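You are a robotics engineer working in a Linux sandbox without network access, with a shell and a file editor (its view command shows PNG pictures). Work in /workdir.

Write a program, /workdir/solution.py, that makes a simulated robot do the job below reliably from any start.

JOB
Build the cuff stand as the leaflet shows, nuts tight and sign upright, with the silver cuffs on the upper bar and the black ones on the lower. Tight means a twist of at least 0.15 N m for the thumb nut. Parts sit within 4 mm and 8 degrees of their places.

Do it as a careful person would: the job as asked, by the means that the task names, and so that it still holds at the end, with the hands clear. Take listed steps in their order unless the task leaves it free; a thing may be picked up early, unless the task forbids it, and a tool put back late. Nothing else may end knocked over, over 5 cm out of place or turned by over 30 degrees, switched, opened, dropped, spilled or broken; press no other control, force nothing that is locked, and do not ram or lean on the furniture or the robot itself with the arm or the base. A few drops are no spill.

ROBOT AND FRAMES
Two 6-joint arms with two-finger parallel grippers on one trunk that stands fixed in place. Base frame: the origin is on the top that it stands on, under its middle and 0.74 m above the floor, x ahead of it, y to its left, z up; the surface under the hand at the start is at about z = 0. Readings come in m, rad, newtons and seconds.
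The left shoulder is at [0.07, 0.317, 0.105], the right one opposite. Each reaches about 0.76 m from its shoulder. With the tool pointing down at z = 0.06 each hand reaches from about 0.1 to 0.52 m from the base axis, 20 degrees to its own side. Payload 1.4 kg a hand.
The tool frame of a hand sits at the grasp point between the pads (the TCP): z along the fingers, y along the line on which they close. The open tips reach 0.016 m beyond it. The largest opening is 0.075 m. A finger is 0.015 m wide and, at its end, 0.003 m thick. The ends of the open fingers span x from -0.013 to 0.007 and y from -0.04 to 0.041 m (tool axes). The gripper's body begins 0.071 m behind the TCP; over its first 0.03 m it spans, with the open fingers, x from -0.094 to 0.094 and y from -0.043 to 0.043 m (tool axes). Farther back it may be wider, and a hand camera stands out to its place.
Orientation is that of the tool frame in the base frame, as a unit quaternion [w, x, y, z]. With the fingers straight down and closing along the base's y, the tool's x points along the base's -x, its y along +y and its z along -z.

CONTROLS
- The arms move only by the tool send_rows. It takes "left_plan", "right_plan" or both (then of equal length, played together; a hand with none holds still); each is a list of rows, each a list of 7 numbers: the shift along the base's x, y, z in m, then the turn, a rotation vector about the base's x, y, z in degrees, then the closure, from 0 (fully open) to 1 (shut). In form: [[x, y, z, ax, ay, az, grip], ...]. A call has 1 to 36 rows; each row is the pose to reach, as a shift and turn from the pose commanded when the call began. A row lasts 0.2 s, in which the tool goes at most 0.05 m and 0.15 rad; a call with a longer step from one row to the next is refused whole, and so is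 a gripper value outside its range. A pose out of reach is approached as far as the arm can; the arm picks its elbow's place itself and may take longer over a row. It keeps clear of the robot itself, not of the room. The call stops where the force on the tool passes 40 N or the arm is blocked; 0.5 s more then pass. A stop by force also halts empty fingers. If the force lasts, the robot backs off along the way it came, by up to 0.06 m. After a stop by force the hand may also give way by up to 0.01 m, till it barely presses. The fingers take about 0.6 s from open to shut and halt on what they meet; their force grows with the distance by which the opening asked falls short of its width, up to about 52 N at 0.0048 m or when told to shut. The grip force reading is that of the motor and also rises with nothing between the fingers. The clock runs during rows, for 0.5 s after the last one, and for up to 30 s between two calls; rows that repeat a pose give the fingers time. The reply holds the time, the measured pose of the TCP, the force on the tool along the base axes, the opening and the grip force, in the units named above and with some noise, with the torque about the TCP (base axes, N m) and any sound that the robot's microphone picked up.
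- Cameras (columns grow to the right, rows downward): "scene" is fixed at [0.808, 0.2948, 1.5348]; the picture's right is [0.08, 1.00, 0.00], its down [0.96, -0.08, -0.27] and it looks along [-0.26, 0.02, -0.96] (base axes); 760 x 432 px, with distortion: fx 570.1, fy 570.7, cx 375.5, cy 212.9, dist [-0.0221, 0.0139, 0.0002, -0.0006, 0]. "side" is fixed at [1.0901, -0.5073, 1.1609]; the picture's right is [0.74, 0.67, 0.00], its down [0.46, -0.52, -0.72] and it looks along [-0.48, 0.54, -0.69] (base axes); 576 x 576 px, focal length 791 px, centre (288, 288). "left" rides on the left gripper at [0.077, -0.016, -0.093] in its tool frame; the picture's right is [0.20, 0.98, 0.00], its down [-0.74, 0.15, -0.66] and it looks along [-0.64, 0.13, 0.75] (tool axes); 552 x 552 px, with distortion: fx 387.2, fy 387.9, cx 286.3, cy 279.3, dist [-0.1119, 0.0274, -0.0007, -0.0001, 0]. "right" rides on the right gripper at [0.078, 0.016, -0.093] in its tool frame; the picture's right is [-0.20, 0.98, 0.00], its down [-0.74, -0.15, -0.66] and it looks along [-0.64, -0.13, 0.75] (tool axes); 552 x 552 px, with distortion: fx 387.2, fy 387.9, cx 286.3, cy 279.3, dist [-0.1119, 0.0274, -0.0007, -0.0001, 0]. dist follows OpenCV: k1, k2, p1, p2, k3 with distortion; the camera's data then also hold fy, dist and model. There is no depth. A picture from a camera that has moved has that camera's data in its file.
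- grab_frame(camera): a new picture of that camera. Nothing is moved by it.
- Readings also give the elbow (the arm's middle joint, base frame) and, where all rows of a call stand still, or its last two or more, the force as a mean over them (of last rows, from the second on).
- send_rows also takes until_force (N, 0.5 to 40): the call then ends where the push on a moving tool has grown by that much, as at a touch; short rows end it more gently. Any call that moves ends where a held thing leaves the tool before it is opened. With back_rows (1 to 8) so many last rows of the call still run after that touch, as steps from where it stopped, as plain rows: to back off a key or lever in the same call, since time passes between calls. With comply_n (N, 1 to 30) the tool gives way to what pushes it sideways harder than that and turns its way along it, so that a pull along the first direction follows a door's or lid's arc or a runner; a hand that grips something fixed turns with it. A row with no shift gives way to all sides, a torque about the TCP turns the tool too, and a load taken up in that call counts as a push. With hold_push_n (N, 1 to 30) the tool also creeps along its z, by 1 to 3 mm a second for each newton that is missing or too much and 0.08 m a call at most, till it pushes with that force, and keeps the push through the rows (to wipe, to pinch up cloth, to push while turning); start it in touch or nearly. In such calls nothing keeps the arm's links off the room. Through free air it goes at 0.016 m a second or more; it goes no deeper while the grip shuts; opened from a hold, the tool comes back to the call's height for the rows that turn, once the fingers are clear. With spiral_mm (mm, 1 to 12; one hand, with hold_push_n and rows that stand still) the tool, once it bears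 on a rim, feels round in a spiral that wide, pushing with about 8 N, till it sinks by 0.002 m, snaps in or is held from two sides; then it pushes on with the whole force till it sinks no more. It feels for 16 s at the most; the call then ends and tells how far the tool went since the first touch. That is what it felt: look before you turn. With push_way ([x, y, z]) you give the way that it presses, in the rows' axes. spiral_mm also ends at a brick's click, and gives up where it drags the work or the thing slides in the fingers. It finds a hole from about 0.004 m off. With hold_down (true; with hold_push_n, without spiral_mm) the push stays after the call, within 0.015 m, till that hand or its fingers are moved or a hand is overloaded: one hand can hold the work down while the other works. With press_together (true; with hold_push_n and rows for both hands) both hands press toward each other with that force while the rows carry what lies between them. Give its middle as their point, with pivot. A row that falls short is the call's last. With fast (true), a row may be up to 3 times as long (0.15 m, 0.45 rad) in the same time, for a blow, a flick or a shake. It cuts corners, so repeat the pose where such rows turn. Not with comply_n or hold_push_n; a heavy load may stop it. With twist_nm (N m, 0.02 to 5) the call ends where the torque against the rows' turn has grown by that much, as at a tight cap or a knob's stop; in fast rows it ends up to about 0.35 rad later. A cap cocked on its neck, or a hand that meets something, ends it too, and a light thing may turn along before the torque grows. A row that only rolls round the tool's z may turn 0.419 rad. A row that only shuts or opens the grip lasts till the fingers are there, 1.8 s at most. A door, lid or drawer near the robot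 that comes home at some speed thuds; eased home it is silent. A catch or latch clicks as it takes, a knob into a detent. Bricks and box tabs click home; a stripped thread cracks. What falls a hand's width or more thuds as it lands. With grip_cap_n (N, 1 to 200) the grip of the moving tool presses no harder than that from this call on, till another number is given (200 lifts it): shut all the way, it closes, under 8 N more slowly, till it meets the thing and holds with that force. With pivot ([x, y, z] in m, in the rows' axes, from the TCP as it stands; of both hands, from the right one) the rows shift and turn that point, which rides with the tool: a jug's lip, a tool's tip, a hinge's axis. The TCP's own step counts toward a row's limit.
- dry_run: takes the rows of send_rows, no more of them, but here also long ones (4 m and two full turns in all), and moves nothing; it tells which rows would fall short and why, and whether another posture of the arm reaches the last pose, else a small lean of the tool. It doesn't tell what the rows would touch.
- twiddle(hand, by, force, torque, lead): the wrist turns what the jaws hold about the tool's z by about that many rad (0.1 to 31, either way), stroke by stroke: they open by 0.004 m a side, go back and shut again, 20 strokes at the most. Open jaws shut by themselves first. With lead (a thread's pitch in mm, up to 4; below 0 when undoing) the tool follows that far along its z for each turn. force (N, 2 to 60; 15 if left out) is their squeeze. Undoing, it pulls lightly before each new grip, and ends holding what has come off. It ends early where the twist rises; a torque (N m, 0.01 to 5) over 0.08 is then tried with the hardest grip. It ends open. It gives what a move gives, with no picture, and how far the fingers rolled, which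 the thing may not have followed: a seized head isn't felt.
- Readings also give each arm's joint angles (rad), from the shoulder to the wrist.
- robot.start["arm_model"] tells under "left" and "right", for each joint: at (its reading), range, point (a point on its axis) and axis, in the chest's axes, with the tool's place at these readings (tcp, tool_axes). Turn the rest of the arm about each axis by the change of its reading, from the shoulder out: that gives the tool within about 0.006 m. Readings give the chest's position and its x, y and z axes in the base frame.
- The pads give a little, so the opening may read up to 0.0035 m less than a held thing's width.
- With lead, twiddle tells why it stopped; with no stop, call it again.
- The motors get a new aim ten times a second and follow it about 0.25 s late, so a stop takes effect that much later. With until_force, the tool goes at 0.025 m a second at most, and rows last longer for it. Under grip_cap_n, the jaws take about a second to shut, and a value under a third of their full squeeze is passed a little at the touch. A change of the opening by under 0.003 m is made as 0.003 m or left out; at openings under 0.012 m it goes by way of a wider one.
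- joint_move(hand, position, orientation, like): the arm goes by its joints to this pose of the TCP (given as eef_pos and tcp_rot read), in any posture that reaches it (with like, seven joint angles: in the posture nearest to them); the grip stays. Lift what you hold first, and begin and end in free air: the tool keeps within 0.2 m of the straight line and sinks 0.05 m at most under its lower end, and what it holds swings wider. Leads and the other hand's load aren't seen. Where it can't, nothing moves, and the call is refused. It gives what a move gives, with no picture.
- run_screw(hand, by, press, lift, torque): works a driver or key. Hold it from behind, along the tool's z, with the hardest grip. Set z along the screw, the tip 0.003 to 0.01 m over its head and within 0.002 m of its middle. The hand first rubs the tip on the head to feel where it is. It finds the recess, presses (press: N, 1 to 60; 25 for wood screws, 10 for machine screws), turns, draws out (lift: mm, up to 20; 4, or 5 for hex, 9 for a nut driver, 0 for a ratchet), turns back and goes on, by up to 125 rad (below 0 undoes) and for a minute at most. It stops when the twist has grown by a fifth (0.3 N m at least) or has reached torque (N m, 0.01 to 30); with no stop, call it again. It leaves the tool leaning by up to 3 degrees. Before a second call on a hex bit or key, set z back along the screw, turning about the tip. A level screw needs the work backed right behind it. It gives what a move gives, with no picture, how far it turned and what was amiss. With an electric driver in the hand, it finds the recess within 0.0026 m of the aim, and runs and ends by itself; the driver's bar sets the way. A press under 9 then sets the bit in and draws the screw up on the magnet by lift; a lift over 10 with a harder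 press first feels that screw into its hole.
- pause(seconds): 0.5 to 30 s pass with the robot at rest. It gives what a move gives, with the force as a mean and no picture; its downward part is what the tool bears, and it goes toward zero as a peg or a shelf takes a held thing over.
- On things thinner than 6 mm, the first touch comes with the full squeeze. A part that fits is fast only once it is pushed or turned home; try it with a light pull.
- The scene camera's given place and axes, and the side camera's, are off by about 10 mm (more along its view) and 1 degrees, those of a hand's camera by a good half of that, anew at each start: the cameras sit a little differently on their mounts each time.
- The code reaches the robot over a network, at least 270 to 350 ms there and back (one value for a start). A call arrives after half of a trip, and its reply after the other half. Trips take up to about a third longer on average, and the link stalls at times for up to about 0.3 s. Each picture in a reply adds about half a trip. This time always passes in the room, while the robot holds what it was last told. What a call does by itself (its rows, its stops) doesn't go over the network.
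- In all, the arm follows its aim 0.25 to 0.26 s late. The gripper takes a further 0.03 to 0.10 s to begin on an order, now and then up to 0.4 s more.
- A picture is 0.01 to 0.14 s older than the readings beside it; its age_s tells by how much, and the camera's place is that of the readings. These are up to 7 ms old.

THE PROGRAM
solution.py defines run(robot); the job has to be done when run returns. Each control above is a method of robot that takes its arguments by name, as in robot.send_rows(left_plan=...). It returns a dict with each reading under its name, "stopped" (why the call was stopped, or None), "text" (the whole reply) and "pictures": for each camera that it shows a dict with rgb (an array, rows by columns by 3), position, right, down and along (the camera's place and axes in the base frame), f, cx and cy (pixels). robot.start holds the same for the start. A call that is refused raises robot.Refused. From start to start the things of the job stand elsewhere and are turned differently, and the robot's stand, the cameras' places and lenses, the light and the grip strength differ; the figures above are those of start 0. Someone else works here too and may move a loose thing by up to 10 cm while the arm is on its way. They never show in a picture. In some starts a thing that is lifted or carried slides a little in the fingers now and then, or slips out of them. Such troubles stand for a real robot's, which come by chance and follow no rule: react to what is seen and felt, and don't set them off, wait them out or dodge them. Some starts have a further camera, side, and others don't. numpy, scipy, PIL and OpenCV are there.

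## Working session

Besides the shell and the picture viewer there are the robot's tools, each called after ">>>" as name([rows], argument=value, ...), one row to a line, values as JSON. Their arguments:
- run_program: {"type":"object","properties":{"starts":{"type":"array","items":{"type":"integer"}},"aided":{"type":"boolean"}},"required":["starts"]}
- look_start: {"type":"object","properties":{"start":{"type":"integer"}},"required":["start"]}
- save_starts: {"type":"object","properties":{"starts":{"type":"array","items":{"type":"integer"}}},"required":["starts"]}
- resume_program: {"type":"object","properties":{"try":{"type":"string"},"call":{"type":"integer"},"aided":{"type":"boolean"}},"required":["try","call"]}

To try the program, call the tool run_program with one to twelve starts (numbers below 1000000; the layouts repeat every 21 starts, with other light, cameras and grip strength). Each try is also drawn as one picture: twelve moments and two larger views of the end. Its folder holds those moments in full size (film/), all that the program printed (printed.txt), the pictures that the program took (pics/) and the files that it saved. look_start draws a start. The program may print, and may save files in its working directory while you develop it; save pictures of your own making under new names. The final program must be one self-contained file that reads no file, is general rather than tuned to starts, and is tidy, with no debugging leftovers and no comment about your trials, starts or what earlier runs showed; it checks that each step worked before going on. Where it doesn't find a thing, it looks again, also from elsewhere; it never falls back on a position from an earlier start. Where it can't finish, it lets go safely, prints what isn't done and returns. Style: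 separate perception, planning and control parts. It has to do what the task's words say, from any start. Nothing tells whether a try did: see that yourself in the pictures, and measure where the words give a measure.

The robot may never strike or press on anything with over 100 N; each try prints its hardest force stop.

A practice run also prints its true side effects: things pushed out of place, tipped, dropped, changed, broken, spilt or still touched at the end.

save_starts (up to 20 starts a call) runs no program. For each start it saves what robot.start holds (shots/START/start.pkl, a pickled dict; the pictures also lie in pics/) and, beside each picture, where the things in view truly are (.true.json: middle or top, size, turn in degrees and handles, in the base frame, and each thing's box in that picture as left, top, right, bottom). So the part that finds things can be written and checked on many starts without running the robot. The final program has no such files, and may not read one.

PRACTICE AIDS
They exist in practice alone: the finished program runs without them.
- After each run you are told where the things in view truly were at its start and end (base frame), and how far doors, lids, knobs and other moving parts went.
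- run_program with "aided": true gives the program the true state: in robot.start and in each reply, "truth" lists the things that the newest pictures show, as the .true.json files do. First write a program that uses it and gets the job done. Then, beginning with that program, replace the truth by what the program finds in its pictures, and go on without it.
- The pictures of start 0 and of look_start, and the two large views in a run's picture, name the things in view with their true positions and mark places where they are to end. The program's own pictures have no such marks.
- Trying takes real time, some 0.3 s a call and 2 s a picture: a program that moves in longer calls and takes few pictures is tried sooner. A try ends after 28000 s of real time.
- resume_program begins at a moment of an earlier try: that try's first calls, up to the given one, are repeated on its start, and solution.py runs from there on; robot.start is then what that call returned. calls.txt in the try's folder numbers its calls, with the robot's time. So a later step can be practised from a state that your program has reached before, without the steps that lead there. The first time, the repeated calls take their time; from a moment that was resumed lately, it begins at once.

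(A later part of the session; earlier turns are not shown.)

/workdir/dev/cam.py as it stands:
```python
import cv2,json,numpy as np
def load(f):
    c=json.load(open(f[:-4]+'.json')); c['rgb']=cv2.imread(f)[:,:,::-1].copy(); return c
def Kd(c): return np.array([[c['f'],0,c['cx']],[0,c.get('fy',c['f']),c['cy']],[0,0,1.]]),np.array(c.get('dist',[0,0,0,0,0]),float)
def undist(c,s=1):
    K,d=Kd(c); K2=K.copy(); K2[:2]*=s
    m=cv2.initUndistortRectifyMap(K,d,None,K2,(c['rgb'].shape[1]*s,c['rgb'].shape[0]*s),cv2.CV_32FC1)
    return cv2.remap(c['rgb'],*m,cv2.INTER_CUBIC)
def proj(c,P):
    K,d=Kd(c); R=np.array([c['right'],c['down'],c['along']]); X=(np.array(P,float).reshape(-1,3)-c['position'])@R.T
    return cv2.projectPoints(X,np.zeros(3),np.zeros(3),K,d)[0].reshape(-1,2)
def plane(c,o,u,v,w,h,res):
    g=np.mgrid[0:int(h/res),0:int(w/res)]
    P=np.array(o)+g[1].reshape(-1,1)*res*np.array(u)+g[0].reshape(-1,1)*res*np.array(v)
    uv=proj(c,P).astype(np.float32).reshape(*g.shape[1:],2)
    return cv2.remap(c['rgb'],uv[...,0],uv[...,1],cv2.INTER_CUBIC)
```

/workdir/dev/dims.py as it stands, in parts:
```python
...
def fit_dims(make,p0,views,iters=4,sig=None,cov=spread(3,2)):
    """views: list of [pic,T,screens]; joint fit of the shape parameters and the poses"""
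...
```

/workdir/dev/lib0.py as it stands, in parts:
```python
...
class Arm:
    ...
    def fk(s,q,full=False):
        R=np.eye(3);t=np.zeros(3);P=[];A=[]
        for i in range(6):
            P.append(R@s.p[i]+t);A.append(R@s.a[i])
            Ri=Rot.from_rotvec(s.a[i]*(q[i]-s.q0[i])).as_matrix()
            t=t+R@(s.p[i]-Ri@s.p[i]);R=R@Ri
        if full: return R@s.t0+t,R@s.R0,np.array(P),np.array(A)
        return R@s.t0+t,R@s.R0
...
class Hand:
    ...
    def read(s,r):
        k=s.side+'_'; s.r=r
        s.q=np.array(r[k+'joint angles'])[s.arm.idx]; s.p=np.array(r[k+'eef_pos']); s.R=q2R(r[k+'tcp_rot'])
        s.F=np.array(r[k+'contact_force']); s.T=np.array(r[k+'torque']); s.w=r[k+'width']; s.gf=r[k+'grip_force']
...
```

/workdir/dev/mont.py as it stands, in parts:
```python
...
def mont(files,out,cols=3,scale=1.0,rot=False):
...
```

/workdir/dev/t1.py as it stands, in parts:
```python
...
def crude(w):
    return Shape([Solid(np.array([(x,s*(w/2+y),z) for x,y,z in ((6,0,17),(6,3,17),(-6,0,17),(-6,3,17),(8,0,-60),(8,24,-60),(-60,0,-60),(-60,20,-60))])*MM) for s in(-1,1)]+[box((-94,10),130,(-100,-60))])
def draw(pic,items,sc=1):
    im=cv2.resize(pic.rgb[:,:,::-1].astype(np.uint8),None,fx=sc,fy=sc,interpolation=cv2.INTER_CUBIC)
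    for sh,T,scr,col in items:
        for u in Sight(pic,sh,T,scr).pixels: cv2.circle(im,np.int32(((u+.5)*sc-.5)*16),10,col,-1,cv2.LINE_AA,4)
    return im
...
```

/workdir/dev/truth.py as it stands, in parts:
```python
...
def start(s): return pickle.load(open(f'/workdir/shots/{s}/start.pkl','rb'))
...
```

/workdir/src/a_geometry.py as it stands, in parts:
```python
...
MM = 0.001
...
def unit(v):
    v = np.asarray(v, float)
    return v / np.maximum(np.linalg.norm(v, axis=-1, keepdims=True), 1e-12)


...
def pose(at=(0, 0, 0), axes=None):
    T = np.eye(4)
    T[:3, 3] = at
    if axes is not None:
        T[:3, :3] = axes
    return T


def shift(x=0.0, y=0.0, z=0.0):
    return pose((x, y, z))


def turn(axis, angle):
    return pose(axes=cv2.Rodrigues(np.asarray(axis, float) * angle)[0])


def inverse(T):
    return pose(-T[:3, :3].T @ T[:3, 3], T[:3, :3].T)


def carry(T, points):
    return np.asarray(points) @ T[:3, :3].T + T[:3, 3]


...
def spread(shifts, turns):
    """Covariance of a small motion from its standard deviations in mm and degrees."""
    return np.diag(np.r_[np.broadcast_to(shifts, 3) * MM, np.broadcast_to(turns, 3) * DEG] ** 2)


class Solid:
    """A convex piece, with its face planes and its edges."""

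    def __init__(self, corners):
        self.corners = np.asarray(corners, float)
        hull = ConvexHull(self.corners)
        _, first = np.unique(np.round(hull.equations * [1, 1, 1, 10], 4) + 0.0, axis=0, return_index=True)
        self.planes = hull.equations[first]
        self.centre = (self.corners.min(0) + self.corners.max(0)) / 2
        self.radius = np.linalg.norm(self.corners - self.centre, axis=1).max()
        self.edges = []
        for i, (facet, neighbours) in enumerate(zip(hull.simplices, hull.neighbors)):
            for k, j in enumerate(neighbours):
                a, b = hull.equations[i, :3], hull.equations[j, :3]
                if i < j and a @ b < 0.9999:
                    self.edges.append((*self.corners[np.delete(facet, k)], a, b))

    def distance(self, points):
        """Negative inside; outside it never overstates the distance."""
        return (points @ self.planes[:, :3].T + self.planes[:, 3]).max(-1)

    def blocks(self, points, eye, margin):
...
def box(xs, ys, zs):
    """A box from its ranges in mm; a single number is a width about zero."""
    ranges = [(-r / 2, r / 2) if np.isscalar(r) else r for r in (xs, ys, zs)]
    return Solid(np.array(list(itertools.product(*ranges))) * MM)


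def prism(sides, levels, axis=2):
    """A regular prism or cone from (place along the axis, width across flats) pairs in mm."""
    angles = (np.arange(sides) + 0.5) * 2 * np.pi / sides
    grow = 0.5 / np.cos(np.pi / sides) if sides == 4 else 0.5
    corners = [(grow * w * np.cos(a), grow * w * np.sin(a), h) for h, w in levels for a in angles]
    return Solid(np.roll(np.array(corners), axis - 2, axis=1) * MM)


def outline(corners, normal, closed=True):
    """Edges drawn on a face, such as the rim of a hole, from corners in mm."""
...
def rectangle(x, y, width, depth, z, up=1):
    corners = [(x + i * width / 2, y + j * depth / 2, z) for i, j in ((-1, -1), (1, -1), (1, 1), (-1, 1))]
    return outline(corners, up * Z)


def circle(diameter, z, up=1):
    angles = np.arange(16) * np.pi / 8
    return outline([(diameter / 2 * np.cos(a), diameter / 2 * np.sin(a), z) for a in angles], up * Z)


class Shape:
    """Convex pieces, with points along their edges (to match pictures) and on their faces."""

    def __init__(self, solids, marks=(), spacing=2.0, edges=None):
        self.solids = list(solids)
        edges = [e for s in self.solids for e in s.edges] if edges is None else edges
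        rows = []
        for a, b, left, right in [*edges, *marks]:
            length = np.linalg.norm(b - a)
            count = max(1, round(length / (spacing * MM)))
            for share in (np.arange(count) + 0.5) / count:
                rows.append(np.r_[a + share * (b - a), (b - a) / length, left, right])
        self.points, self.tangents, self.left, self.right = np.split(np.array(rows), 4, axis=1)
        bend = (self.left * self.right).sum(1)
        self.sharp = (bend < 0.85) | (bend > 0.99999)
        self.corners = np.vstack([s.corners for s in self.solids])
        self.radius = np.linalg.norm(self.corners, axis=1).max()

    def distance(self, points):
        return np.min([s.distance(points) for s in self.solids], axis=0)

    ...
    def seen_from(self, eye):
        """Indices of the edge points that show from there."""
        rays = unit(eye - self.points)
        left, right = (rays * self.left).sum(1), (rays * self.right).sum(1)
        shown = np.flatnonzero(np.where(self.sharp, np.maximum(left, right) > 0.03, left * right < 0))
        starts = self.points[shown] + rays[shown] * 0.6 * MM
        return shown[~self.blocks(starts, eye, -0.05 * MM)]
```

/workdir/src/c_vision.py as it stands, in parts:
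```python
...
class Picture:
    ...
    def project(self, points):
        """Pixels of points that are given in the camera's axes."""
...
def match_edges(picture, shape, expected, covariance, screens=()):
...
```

View /workdir/dev/m.png

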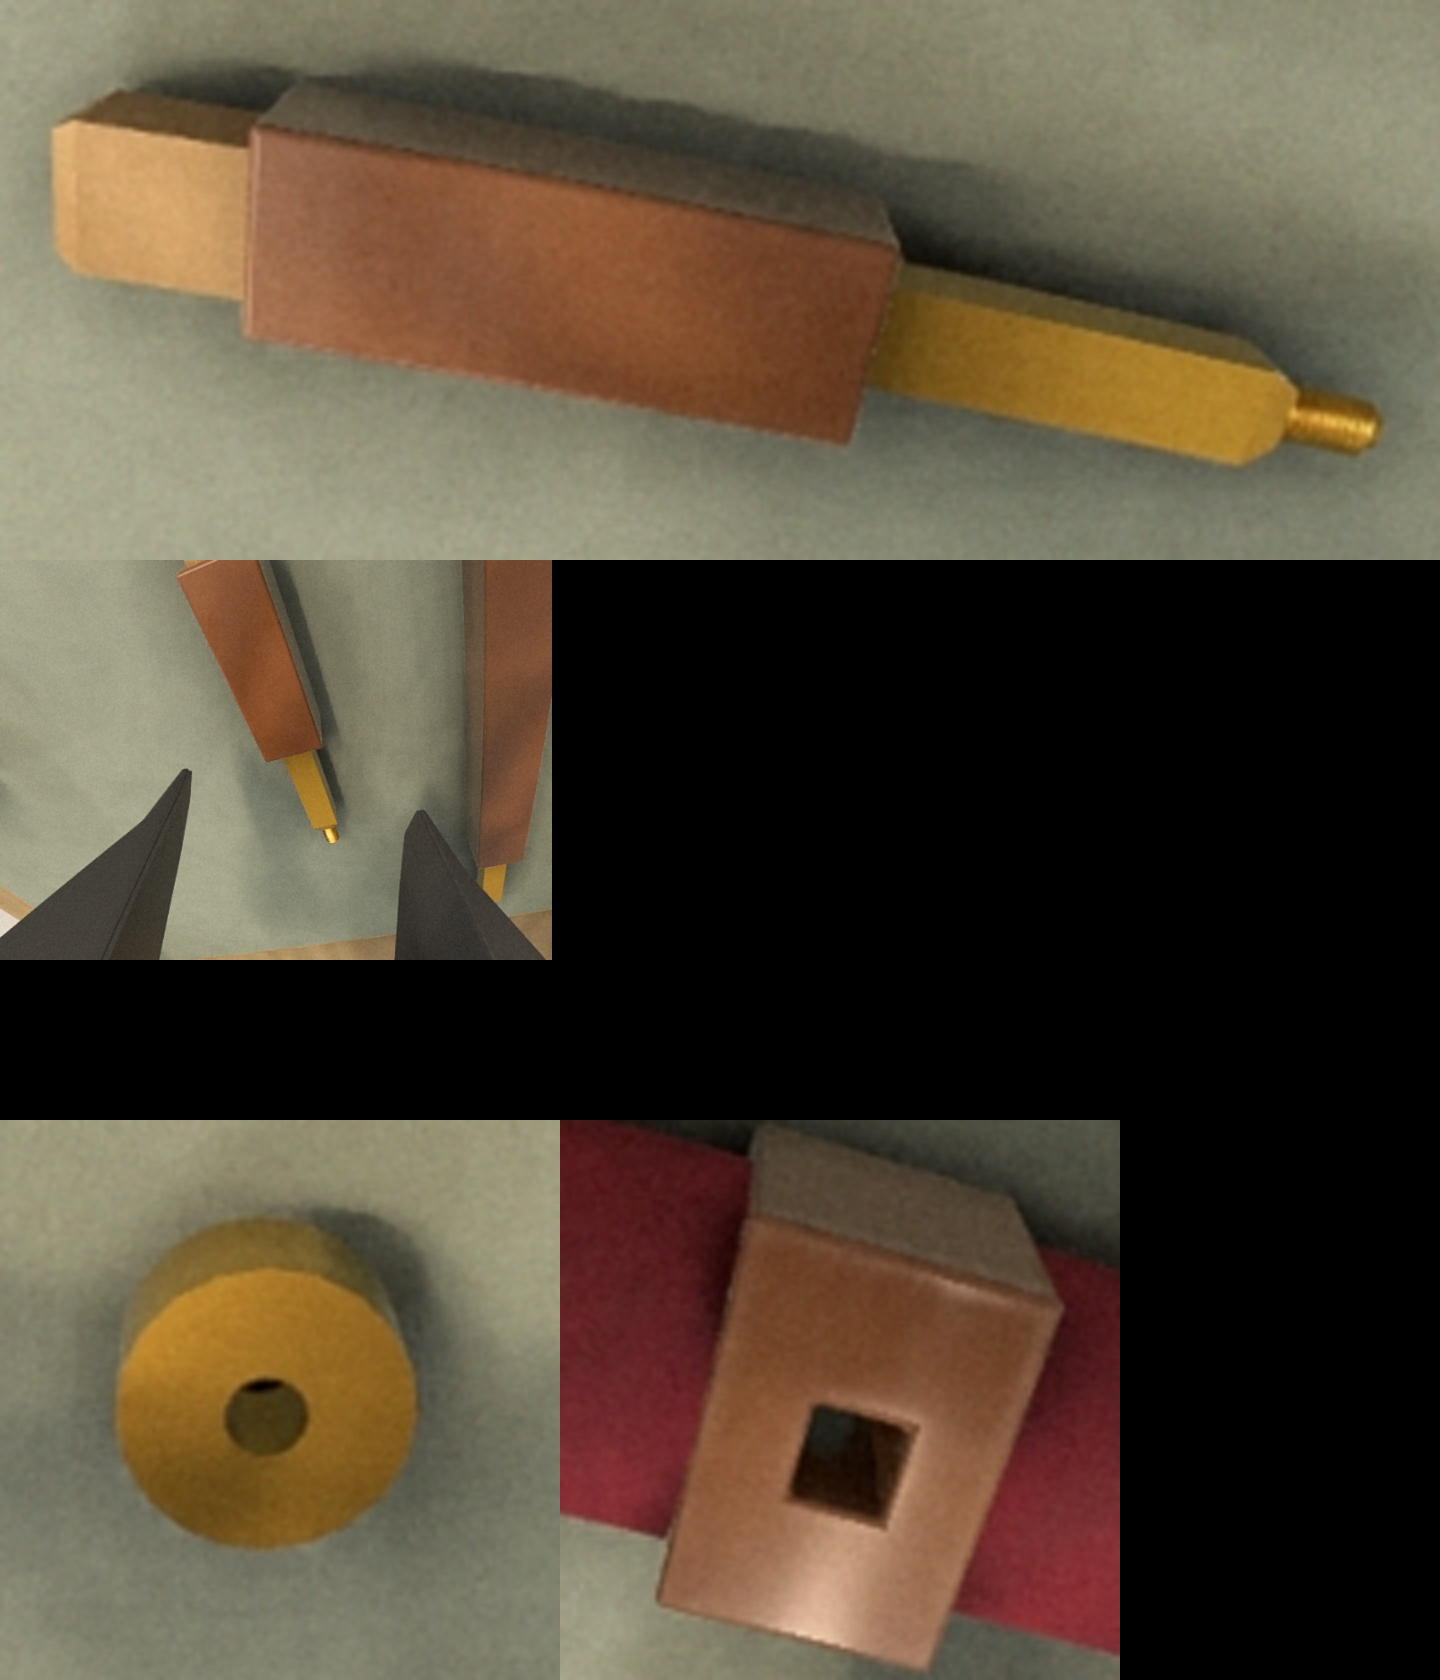

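```bash
cd /workdir; cat > dev/t7.py <<'E'
import sys,pickle,time; sys.path[:0]=['/workdir/src','/workdir/dev']
from dims import *
from cam import load
def post(L,tw,tl,ch,sh,sw,s1,s2,s3,sd):
    return Shape([prism(4,[(0,tw-2*ch),(2,tw),(tl,tw)]),box(20,20,(tl,sh+L-135)),prism(4,[(sh+L-135,sw),(s1+L-135,sw),(s2+L-135,s3)]),prism(16,[(s2+L-135,sd),(L,sd)])],spacing=1.5)
def bar(bw,hw,d,e1,e2):
    return Shape([box(bw,46,46),prism(48,[(-114,e2),(-e1,d),(e1,d),(114,e2)],0)],rectangle(0,0,hw,hw,23))
def nut(h): return Shape([prism(24,[(-6,24),(6,24)])],circle(h,6),1.5)
def sign(hw,hd): return Shape([box(80,3,(5,50)),box(hw,hd,(0,14))])
def V(n,W,sh,cov=spread(10,4)):
    pic=Picture(load(f'/workdir/runs/006_start0/pics/{n}_left.png')); C=inverse(pic.given_pose)
    M=pose([.0776,-.0162,-.0935],Rotation.from_matrix(np.array([[0.20369, 0.97904, -2e-05], [-0.73851, 0.15363, -0.65651], [-0.64274, 0.13374, 0.75432]]).T).as_matrix())
    scr=[(crude(75),inverse(M),0.005)]
    m=match_edges(pic,sh,C@W,cov,scr); print(n,m.share); return [pic,m.T,scr]
ims=[]
p0=dict(tw=14.4,tl=20,ch=1.5,sh=80,sw=11.5,s1=120,s2=125,s3=7,sd=6)
f=lambda **k:post(135,**k)
W=shift(.313,.571,.019)@turn(Z,1*DEG)@turn(X,-np.pi/2)@shift(z=-.0675)
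vs=[V(n,W,f(**p0)) for n in ('015','024')]; p=fit_dims(f,p0,vs,5); ims+=[draw(v[0],[(f(**p),v[1],v[2],(0,255,0))],2)[:600] for v in vs]
p0=dict(bw=32,hw=12,d=46,e1=107,e2=32)
W=shift(.394,.102,.032)@turn(Z,6*DEG)
vs=[V(n,W,bar(**p0)) for n in ('049',)]; p=fit_dims(bar,p0,vs,5); ims+=[draw(v[0],[(bar(**p),v[1],v[2],(0,255,0))],2)[:600] for v in vs]
p0=dict(h=6.6); vs=[V('045',shift(.428,.189,.015),nut(**p0))]; p=fit_dims(nut,p0,vs,5); ims+=[draw(v[0],[(nut(**p),v[1],v[2],(0,255,0))],2)[:600] for v in vs]
p0=dict(hw=60,hd=40); vs=[V(n,shift(.454,.414,.009)@turn(Z,91*DEG),sign(**p0)) for n in('034','040')]; p=fit_dims(sign,p0,vs,5); ims+=[draw(v[0],[(sign(**p),v[1],v[2],(0,255,0))],2)[:600] for v in vs]
mont(ims,'/workdir/dev/m.png',2,0.75)
E
python3 dev/t7.py | awk 'NR%1==0' | cut -c1-170
```

```text
015 0.6916548260187088
024 0.7067827879861257
{'tw': 14.38, 'tl': 19.99, 'ch': 1.38, 'sh': 80.27, 'sw': 10.34, 's1': 120.34, 's2': 124.63, 's3': 7.94, 'sd': 5.35} share 0.697
{'tw': 14.4, 'tl': 20.11, 'ch': 1.27, 'sh': 80.47, 'sw': 10.3, 's1': 120.48, 's2': 123.68, 's3': 8.86, 'sd': 5.25} share 0.862
{'tw': 14.41, 'tl': 20.19, 'ch': 1.23, 'sh': 80.6, 'sw': 10.32, 's1': 120.39, 's2': 123.26, 's3': 9.91, 'sd': 5.17} share 0.858
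{'tw': 14.44, 'tl': 20.55, 'ch': 1.52, 'sh': 81.11, 'sw': 10.35, 's1': 120.96, 's2': 123.94, 's3': 10.06, 'sd': 5.08} share 0.864
{'tw': 14.43, 'tl': 20.49, 'ch': 1.25, 'sh': 81.15, 'sw': 10.37, 's1': 121.27, 's2': 124.21, 's3': 10.14, 'sd': 5.13} share 0.861
049 0.6720500525271785
{'bw': 32.47, 'hw': 12.45, 'd': 46.07, 'e1': 107.5, 'e2': 34.75} share 0.673
{'bw': 32.96, 'hw': 12.56, 'd': 46.07, 'e1': 108.05, 'e2': 37.2} share 0.7
{'bw': 33.45, 'hw': 12.46, 'd': 45.98, 'e1': 108.55, 'e2': 38.29} share 0.731
{'bw': 33.71, 'hw': 12.4, 'd': 45.92, 'e1': 108.47, 'e2': 38.09} share 0.773
{'bw': 33.93, 'hw': 12.45, 'd': 45.9, 'e1': 108.43, 'e2': 38.01} share 0.792
045 0.9256599609216499
{'h': 6.82} share 0.924
{'h': 6.82} share 0.934
{'h': 6.82} share 0.931
{'h': 6.81} share 0.931
{'h': 6.81} share 0.932
034 0.9088179969320432
040 0.7871940201016354
{'hw': 59.91, 'hd': 39.89} share 0.848
{'hw': 59.9, 'hd': 39.86} share 0.849
{'hw': 59.91, 'hd': 39.86} share 0.849
{'hw': 59.91, 'hd': 39.88} share 0.849
{'hw': 59.91, 'hd': 39.89} share 0.848
```

View /workdir/dev/m.png

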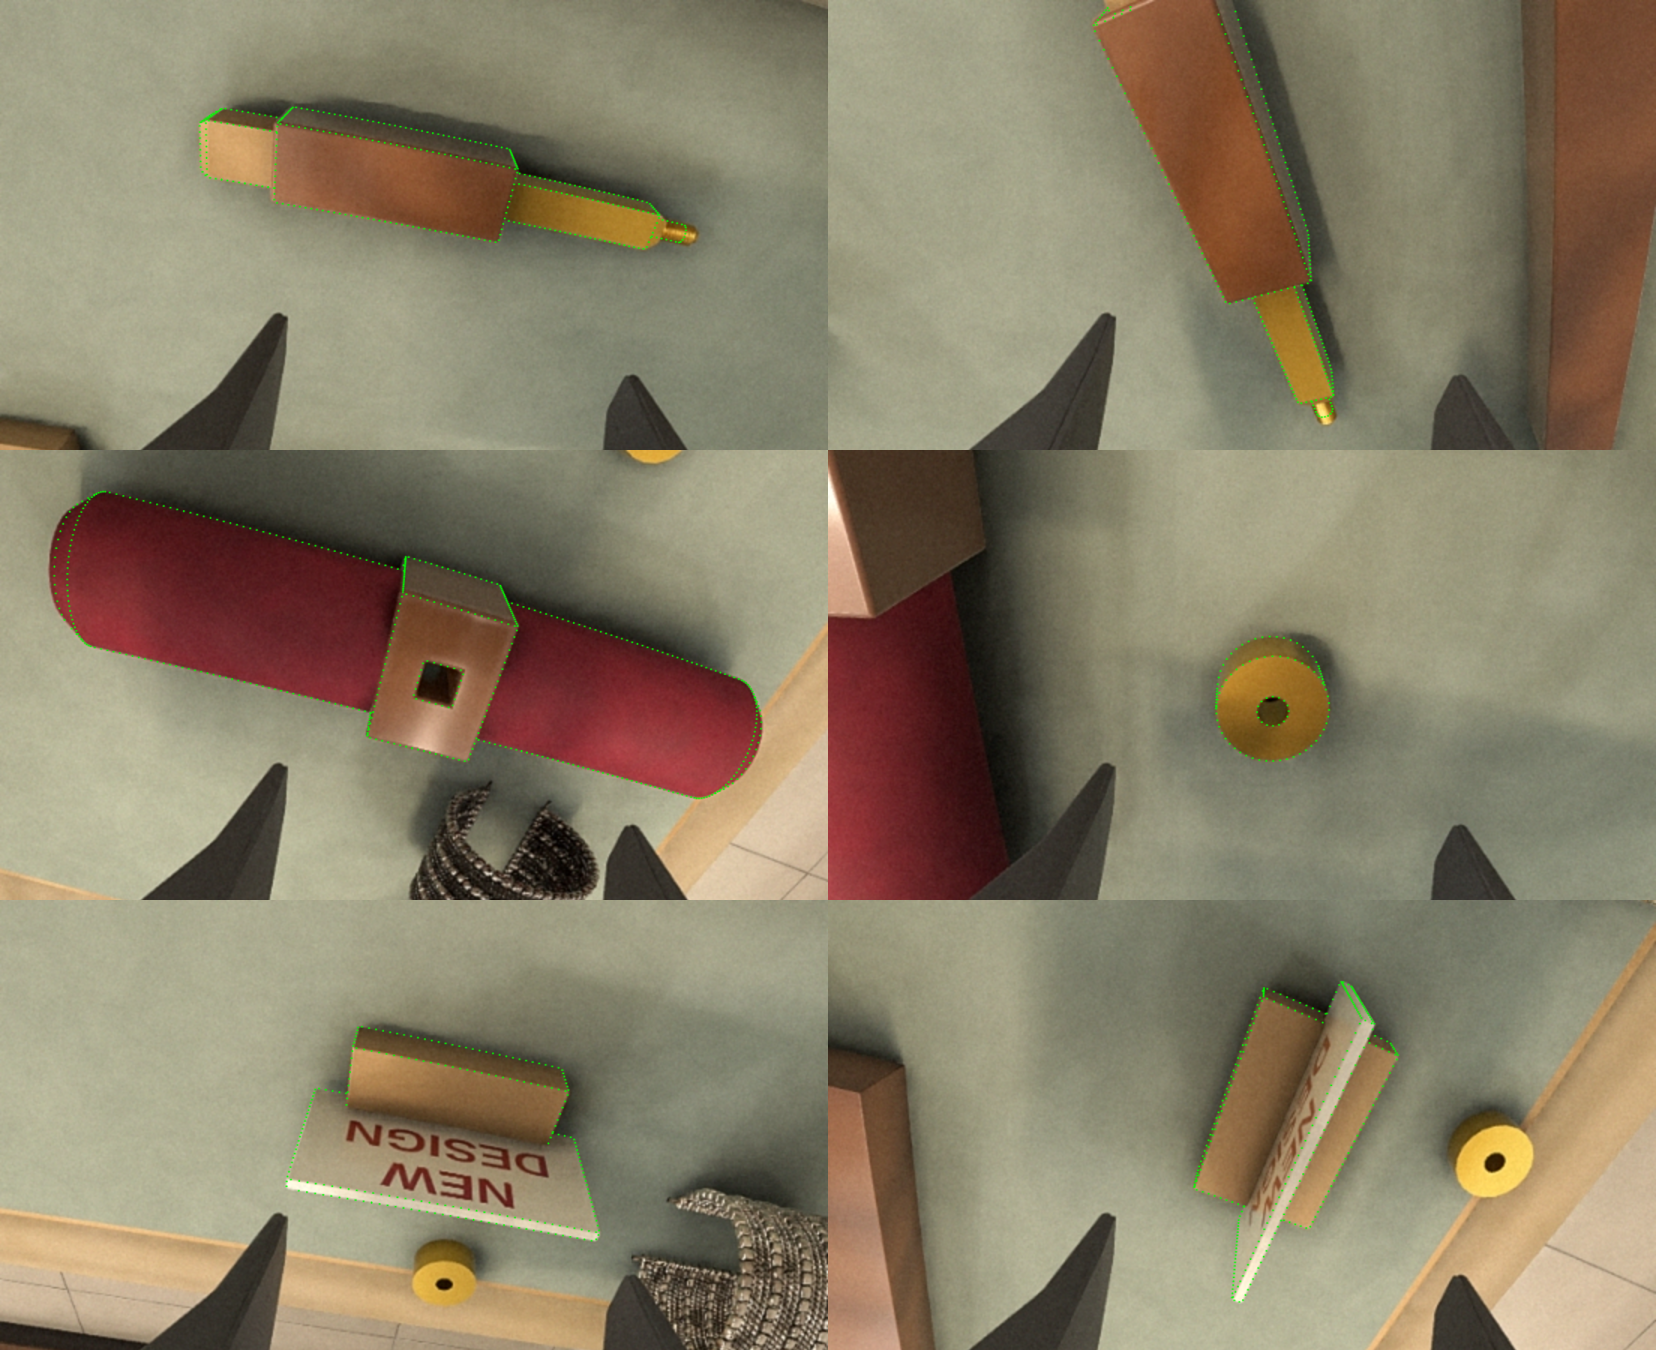

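```bash
cd /workdir; df -h . | tail -1
cat > src/b_arm.py <<'E'
from a_geometry import *  # dev


# ----------------------------------------------------------------------------------------------
# The left arm: kinematics, its errors, and the room that it takes up
# ----------------------------------------------------------------------------------------------

CAMERA_MOUNT = pose((0.0776, -0.0162, -0.0935), Rotation.from_matrix(
    [[0.2037, -0.7385, -0.6427], [0.9790, 0.1536, 0.1337], [0.0, -0.6565, 0.7543]]).as_matrix())
FULL_OPENING = 0.075
FINGER_TIP = 0.015


class Arm:
    """Closed-form kinematics, measured off the robot's arm model. Works on stacks of postures."""

    def __init__(self, model, chest):
        self.joints = [i for i, axis in enumerate(model['axis']) if np.linalg.norm(axis) > 0.5]
        self.limits = np.array(model['range'])[self.joints]
        square = np.array([0, 0, 1, 0, 1, 0]) * np.pi / 2
        T, points = pose(), []
        for i, angle in zip(self.joints, square):
            point = np.add(model['point'][i], chest)
            points.append(carry(T, point))
            T = T @ pose(point) @ turn(unit(model['axis'][i]), angle - model['at'][i]) @ pose(-point)
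        tcp = carry(T, np.add(model['tcp'], chest))
        self.foot = points[0] * [1, 1, 0]
        self.shoulder = (points[1] - self.foot)[[0, 2]]
        self.upper = points[2][2] - points[1][2]
        self.fore = (points[3] - points[2])[[0, 2]]
        self.wrist = points[4][0] - points[3][0]
        self.tool = np.array([points[5][2] - tcp[2], 0, tcp[0] - points[4][0]])

    def chain(self, q):
        """Tool poses, and the shoulder, elbow, forearm ends, wrist centre and the wrist's axes."""
        q = np.asarray(q, float)
        q1, q2, q3, q4, q5, q6 = np.moveaxis(q[..., None], -2, 0)
        out, side = np.cos(q1) * X - np.sin(q1) * Y, np.sin(q1) * X + np.cos(q1) * Y

        def pitched(angle):
            return np.cos(angle) * out - np.sin(angle) * Z, np.sin(angle) * out + np.cos(angle) * Z

        shoulder = self.foot + self.shoulder[0] * out + self.shoulder[1] * Z
        elbow = shoulder + self.upper * pitched(q2)[1]
        ahead, up = pitched(q2 + q3 - np.pi / 2)
        knuckle = elbow + self.fore[1] * up
        bend = knuckle + self.fore[0] * ahead
        ahead, up = pitched(q2 + q3 + q4 - np.pi / 2)
        centre = bend + self.wrist * ahead
        z, across = np.sin(q5) * ahead - np.cos(q5) * side, np.cos(q5) * ahead + np.sin(q5) * side
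        x, y = -np.cos(q6) * up - np.sin(q6) * across, np.cos(q6) * across - np.sin(q6) * up
        T = np.zeros(q.shape[:-1] + (4, 4))
        T[..., :3, :] = np.stack([x, y, z, centre + self.tool[0] * x + self.tool[2] * z], axis=-1)
        T[..., 3, 3] = 1
        return T, (shoulder, elbow, knuckle, bend, centre, side, up)

    def forward(self, q):
        return self.chain(q)[0]

    def backward(self, T):
        """Postures for tool poses, not held to the joints' limits; NaN where out of reach."""
        x, _, z, at = np.moveaxis(np.asarray(T)[..., :3, :], -1, 0)
        centre = at - self.tool[0] * x - self.tool[2] * z - self.foot
        q1 = -np.arctan2(centre[..., 1], centre[..., 0])
        cos, sin = np.cos(q1)[..., None], np.sin(q1)[..., None]
        out, side = cos * X - sin * Y, sin * X + cos * Y
        q5 = np.arccos(np.clip(-(z * side).sum(-1), -1, 1))
        pitch = np.arctan2(-z[..., 2], (z * out).sum(-1))
        up = np.sin(pitch)[..., None] * out + np.cos(pitch)[..., None] * Z
        q6 = np.arctan2((x * np.cross(z, up)).sum(-1), -(x * up).sum(-1))
        far = (centre * out).sum(-1) - self.shoulder[0] - self.wrist * np.cos(pitch)
        high = centre[..., 2] - self.shoulder[1] + self.wrist * np.sin(pitch)
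        fore = np.linalg.norm(self.fore)
        cosine = (far ** 2 + high ** 2 - self.upper ** 2 - fore ** 2) / (2 * self.upper * fore)
        fold = np.where(np.abs(cosine) < 1, np.arccos(np.clip(cosine, -1, 1)), np.nan)
        q2 = np.arctan2(far, high) - np.arctan2(fore * np.sin(fold), self.upper + fore * np.cos(fold))
        q3 = fold + np.arctan2(self.fore[1], self.fore[0])
        return np.stack([q1, q2, q3, pitch - q2 - q3 + np.pi / 2, q5, q6], axis=-1)

    def weight_torques(self, q, load):
        """Rough torque of gravity on each joint (N m), with a load (kg) at the fingers."""
        T, (shoulder, elbow, knuckle, bend, centre, side, up) = self.chain(q)
        z, tcp = T[..., :3, 2], T[..., :3, 3]
        masses = [(1, (shoulder + elbow) / 2, 1.4), (2, (knuckle + bend) / 2, 1.0), (3, (bend + centre) / 2, 0.45),
                  (5, centre + 0.045 * z + 0.002 * T[..., :3, 0], 0.95), (5, tcp, load)]
        joints = [(shoulder, 0 * side), (shoulder, side), (elbow, side), (bend, side), (centre, up), (centre, -z)]
        return np.stack([sum(9.81 * mass * (axis * np.cross(Z, at - point)).sum(-1)
                             for link, at, mass in masses if link >= j)
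                         for j, (point, axis) in enumerate(joints)], axis=-1)

    def room(self, q):
        """Least distance of any joint from the end of its useful range (rad); negative if beyond."""
        low = np.maximum(self.limits[:, 0], [-1.9, -0.85, 0.42, -1.5, 0.25, -3])
        high = np.minimum(self.limits[:, 1], [1.3, 2.0, 2.75, 2.0, 2.89, 3])
        return np.nan_to_num(np.minimum(q - low, high - q).min(-1), nan=-1.0)

    def link_balls(self, q):
        """Centres and radii of balls that cover the upper arm, the forearm and the wrist."""
        _, (shoulder, elbow, knuckle, bend, centre, side, up) = self.chain(q)
        balls = [(shoulder + s * (elbow - shoulder), 0.04) for s in np.linspace(0, 1, 7)]
        balls += [(knuckle + s * (bend - knuckle), 0.038) for s in np.linspace(0, 1, 7)]
        balls += [(bend + k * 0.025 * side, 0.04) for k in (-1, 1)]
        balls += [(centre + 0.06 * up, 0.042), ((centre + bend) / 2 + 0.045 * up, 0.04)]
        return np.stack([b[0] for b in balls], axis=-2), np.array([b[1] for b in balls])


FINGER_SECTIONS = [(15, -4, 2.8), (0, -16.7, 5.0), (-13, -28.5, 7.6), (-34, -48, 16), (-47, -68, 21),
                   (-55, -94, 24), (-71, -94, 24)]
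FINGER_FRONT = 7.3
FINGER_OUTLINE = [(7.54, 19.77, -42.93), (7.15, 7.57, -12.83), (7.0, 2.78, 15.02), (6.45, -0.06, 14.21),
                  (-4.03, -0.02, 14.27), (-16.54, -0.06, 0.16), (-47.84, 2.08, -34.42)]


def hand_shape(opening):
    """The hand as its own camera sees it; only the fingers' outline is matched to pictures."""
    solids, edges = [box((-85, 14), 130, (-95, -66))], []
    for sign in (-1, 1):
        def place(x, y, z):
            return np.array([x, sign * (opening / 2 / MM + y), z]) * MM

        for sections in (FINGER_SECTIONS[:3], FINGER_SECTIONS[2:5], FINGER_SECTIONS[4:]):
            solids.append(Solid([place(x, y, z) for z, back, thick in sections
                                 for x in (FINGER_FRONT, back) for y in (0, thick)]))
        corners = np.array([place(*c) for c in FINGER_OUTLINE])
        for a, b in list(zip(corners, corners[1:]))[:6 if opening > (0.055 if sign < 0 else 0.03) else 2]:
            toward = unit(CAMERA_MOUNT[:3, 3] - a)
            edges.append((a + 0.1 * (b - a), b + 0.1 * (a - b), toward, toward))
    return Shape(solids), Shape(solids, edges=edges, spacing=1.5, bare=True)


def hand_balls(opening):
    """Centres (tool axes) and radii of balls that cover the hand; the fingers' come first."""
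    balls = []
    levels, backs, thicks = np.array(FINGER_SECTIONS[::-1], float).T
    for z in (13.5, 10, 6, 1, -5, -12, -20, -29, -39, -50, -61):
        back, radius = np.interp(z, levels, backs), np.interp(z, levels, thicks) / 2
        for x in np.linspace(FINGER_FRONT - radius, back + radius, int((FINGER_FRONT - back) / (radius + 4)) + 2):
            balls += [(x, sign * (opening / 2 / MM + radius), z, radius) for sign in (-1, 1)]
    fingers = len(balls)
    balls += [(x, y, -81, 13) for x in np.linspace(-76, 2, 5) for y in np.linspace(-36, 36, 5)]
    balls += [(-44, 0, z, 32) for z in range(-110, -200, -20)] + [(-78, 0, -103, 22)]
    balls += [(82, -17, -99, 19)] + [(82 - 100 * s, -17 + 13 * s, -99 - 22 * s, 7) for s in np.linspace(0.2, 1, 7)]
    balls = np.array(balls) * MM
    return balls[:, :3], balls[:, 3], fingers
E
python3 - <<'E'
s=open('/workdir/src/a_geometry.py').read()
s=s.replace("""    def __init__(self, solids, marks=(), spacing=2.0, edges=None):
        self.solids = list(solids)
""","""    def __init__(self, solids, marks=(), spacing=2.0, edges=None, bare=False):
        self.solids, self.bare = list(solids), bare
""")
s=s.replace("""        starts = self.points[shown]""","""        if self.bare:
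            return shown
        starts = self.points[shown]""")
s=s.replace("""    def __init__(self, corners):
        self.corners = np.asarray(corners, float)
""","""    def __init__(self, corners, round_about=None):
        self.corners, self.round_about = np.asarray(corners, float), round_about
""")
s=s.replace("""        self.radius = np.linalg.norm(self.corners - self.centre, axis=1).max()
""","""        self.half = np.ptp(self.corners, axis=0) / 2
        self.radius = np.linalg.norm(self.corners - self.centre, axis=1).max()
""")
s=s.replace('''        """Negative inside; outside it never overstates the distance."""
        return (points @ self.planes[:, :3].T + self.planes[:, 3]).max(-1)
''','''        """Distance from the box or cylinder around the piece; negative inside."""
        off = np.abs(points - self.centre)
        if self.round_about is None:
            beyond = off - self.half
        else:
            i, j, k = np.roll([0, 1, 2], -self.round_about)
            beyond = np.stack([off[..., i] - self.half[i], np.hypot(off[..., j], off[..., k]) - self.half[j]], -1)
        return np.linalg.norm(np.maximum(beyond, 0), axis=-1) + np.minimum(beyond.max(-1), 0)
''')
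s=s.replace("axis=1) * MM)\n\n\ndef outline","axis=1) * MM, axis if sides > 4 else None)\n\n\ndef outline")
open('/workdir/src/a_geometry.py','w').write(s)
E
python3 - <<'E'
import sys,pickle; sys.path[:0]=['/workdir/src','/workdir/dev']
from b_arm import *; from c_vision import *; from truth import start; import kin; from cam import load; from mont import mont
np.set_printoptions(precision=5,suppress=True)
d=start(0); A=Arm(d['arm_model']['left'],d['chest position']); K=kin.Arm(d['arm_model']['left'],np.array(d['chest position']))
print(A.foot,A.shoulder,A.upper,A.fore,A.wrist,A.tool)
Q=np.random.default_rng(0).uniform([-1,-.5,.6,-1,.4,-2],[1,1,2,1.5,2.7,2],(200,6))
T=A.forward(Q); print(max(np.abs(T[i]-pose(*K.fk(Q[i]))).max() for i in range(200)), np.median(np.abs(A.backward(T)-Q).max(1)), (np.abs(A.backward(T)-Q).max(1)>1e-6).sum())
print(A.weight_torques(np.array([0,0.4,1.3,1.0,1.9,0.5]),0))
ims=[]
for n,q in (('058',[0.539,0.487,1.079,1.525,1.574,0.531]),('061',[0.7,0.436,1.155,1.527,1.571,-0.867]),('064',[0.482,0.295,1.349,1.504,1.571,1.691]),('066',[0.553,-0.403,2.33,0.176,1.452,-0.068])):
    pic=Picture(load(f'runs/006_start0/pics/{n}_right.png')); im=cv2.resize((np.clip(pic.rgb[:,:,::-1]*1.6,0,255)).astype(np.uint8),None,fx=2,fy=2)
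    c,r,nf=hand_balls(0.075); c=carry(A.forward(q),c); c2,r2=A.link_balls(q); c=np.vstack([c,c2]); r=np.r_[r,r2]
    x=carry(inverse(pic.given_pose),c)
    for u,rr in zip(pic.project(x),r/x[:,2]*387): cv2.circle(im,np.int32(u*2),int(rr*2),(0,255,0),1)
    ims.append(im[::-1,::-1][:700,:800])
print(len(c)); mont(ims,'dev/m.png',2,0.9)
E
```

```text
/dev/vda        252G  1.9G   80G   3% /
[0.0601 0.2999 0.    ] [0.01996 0.1049 ] 0.2640595569714568 [0.24499 0.06005] 0.07397609612571454 [0.04389 0.      0.1664 ]
0.00026983181564271125 4.440892098500626e-16 2
[ 0.       8.35809  5.23093  0.52048 -0.11493  0.00096]
183
```

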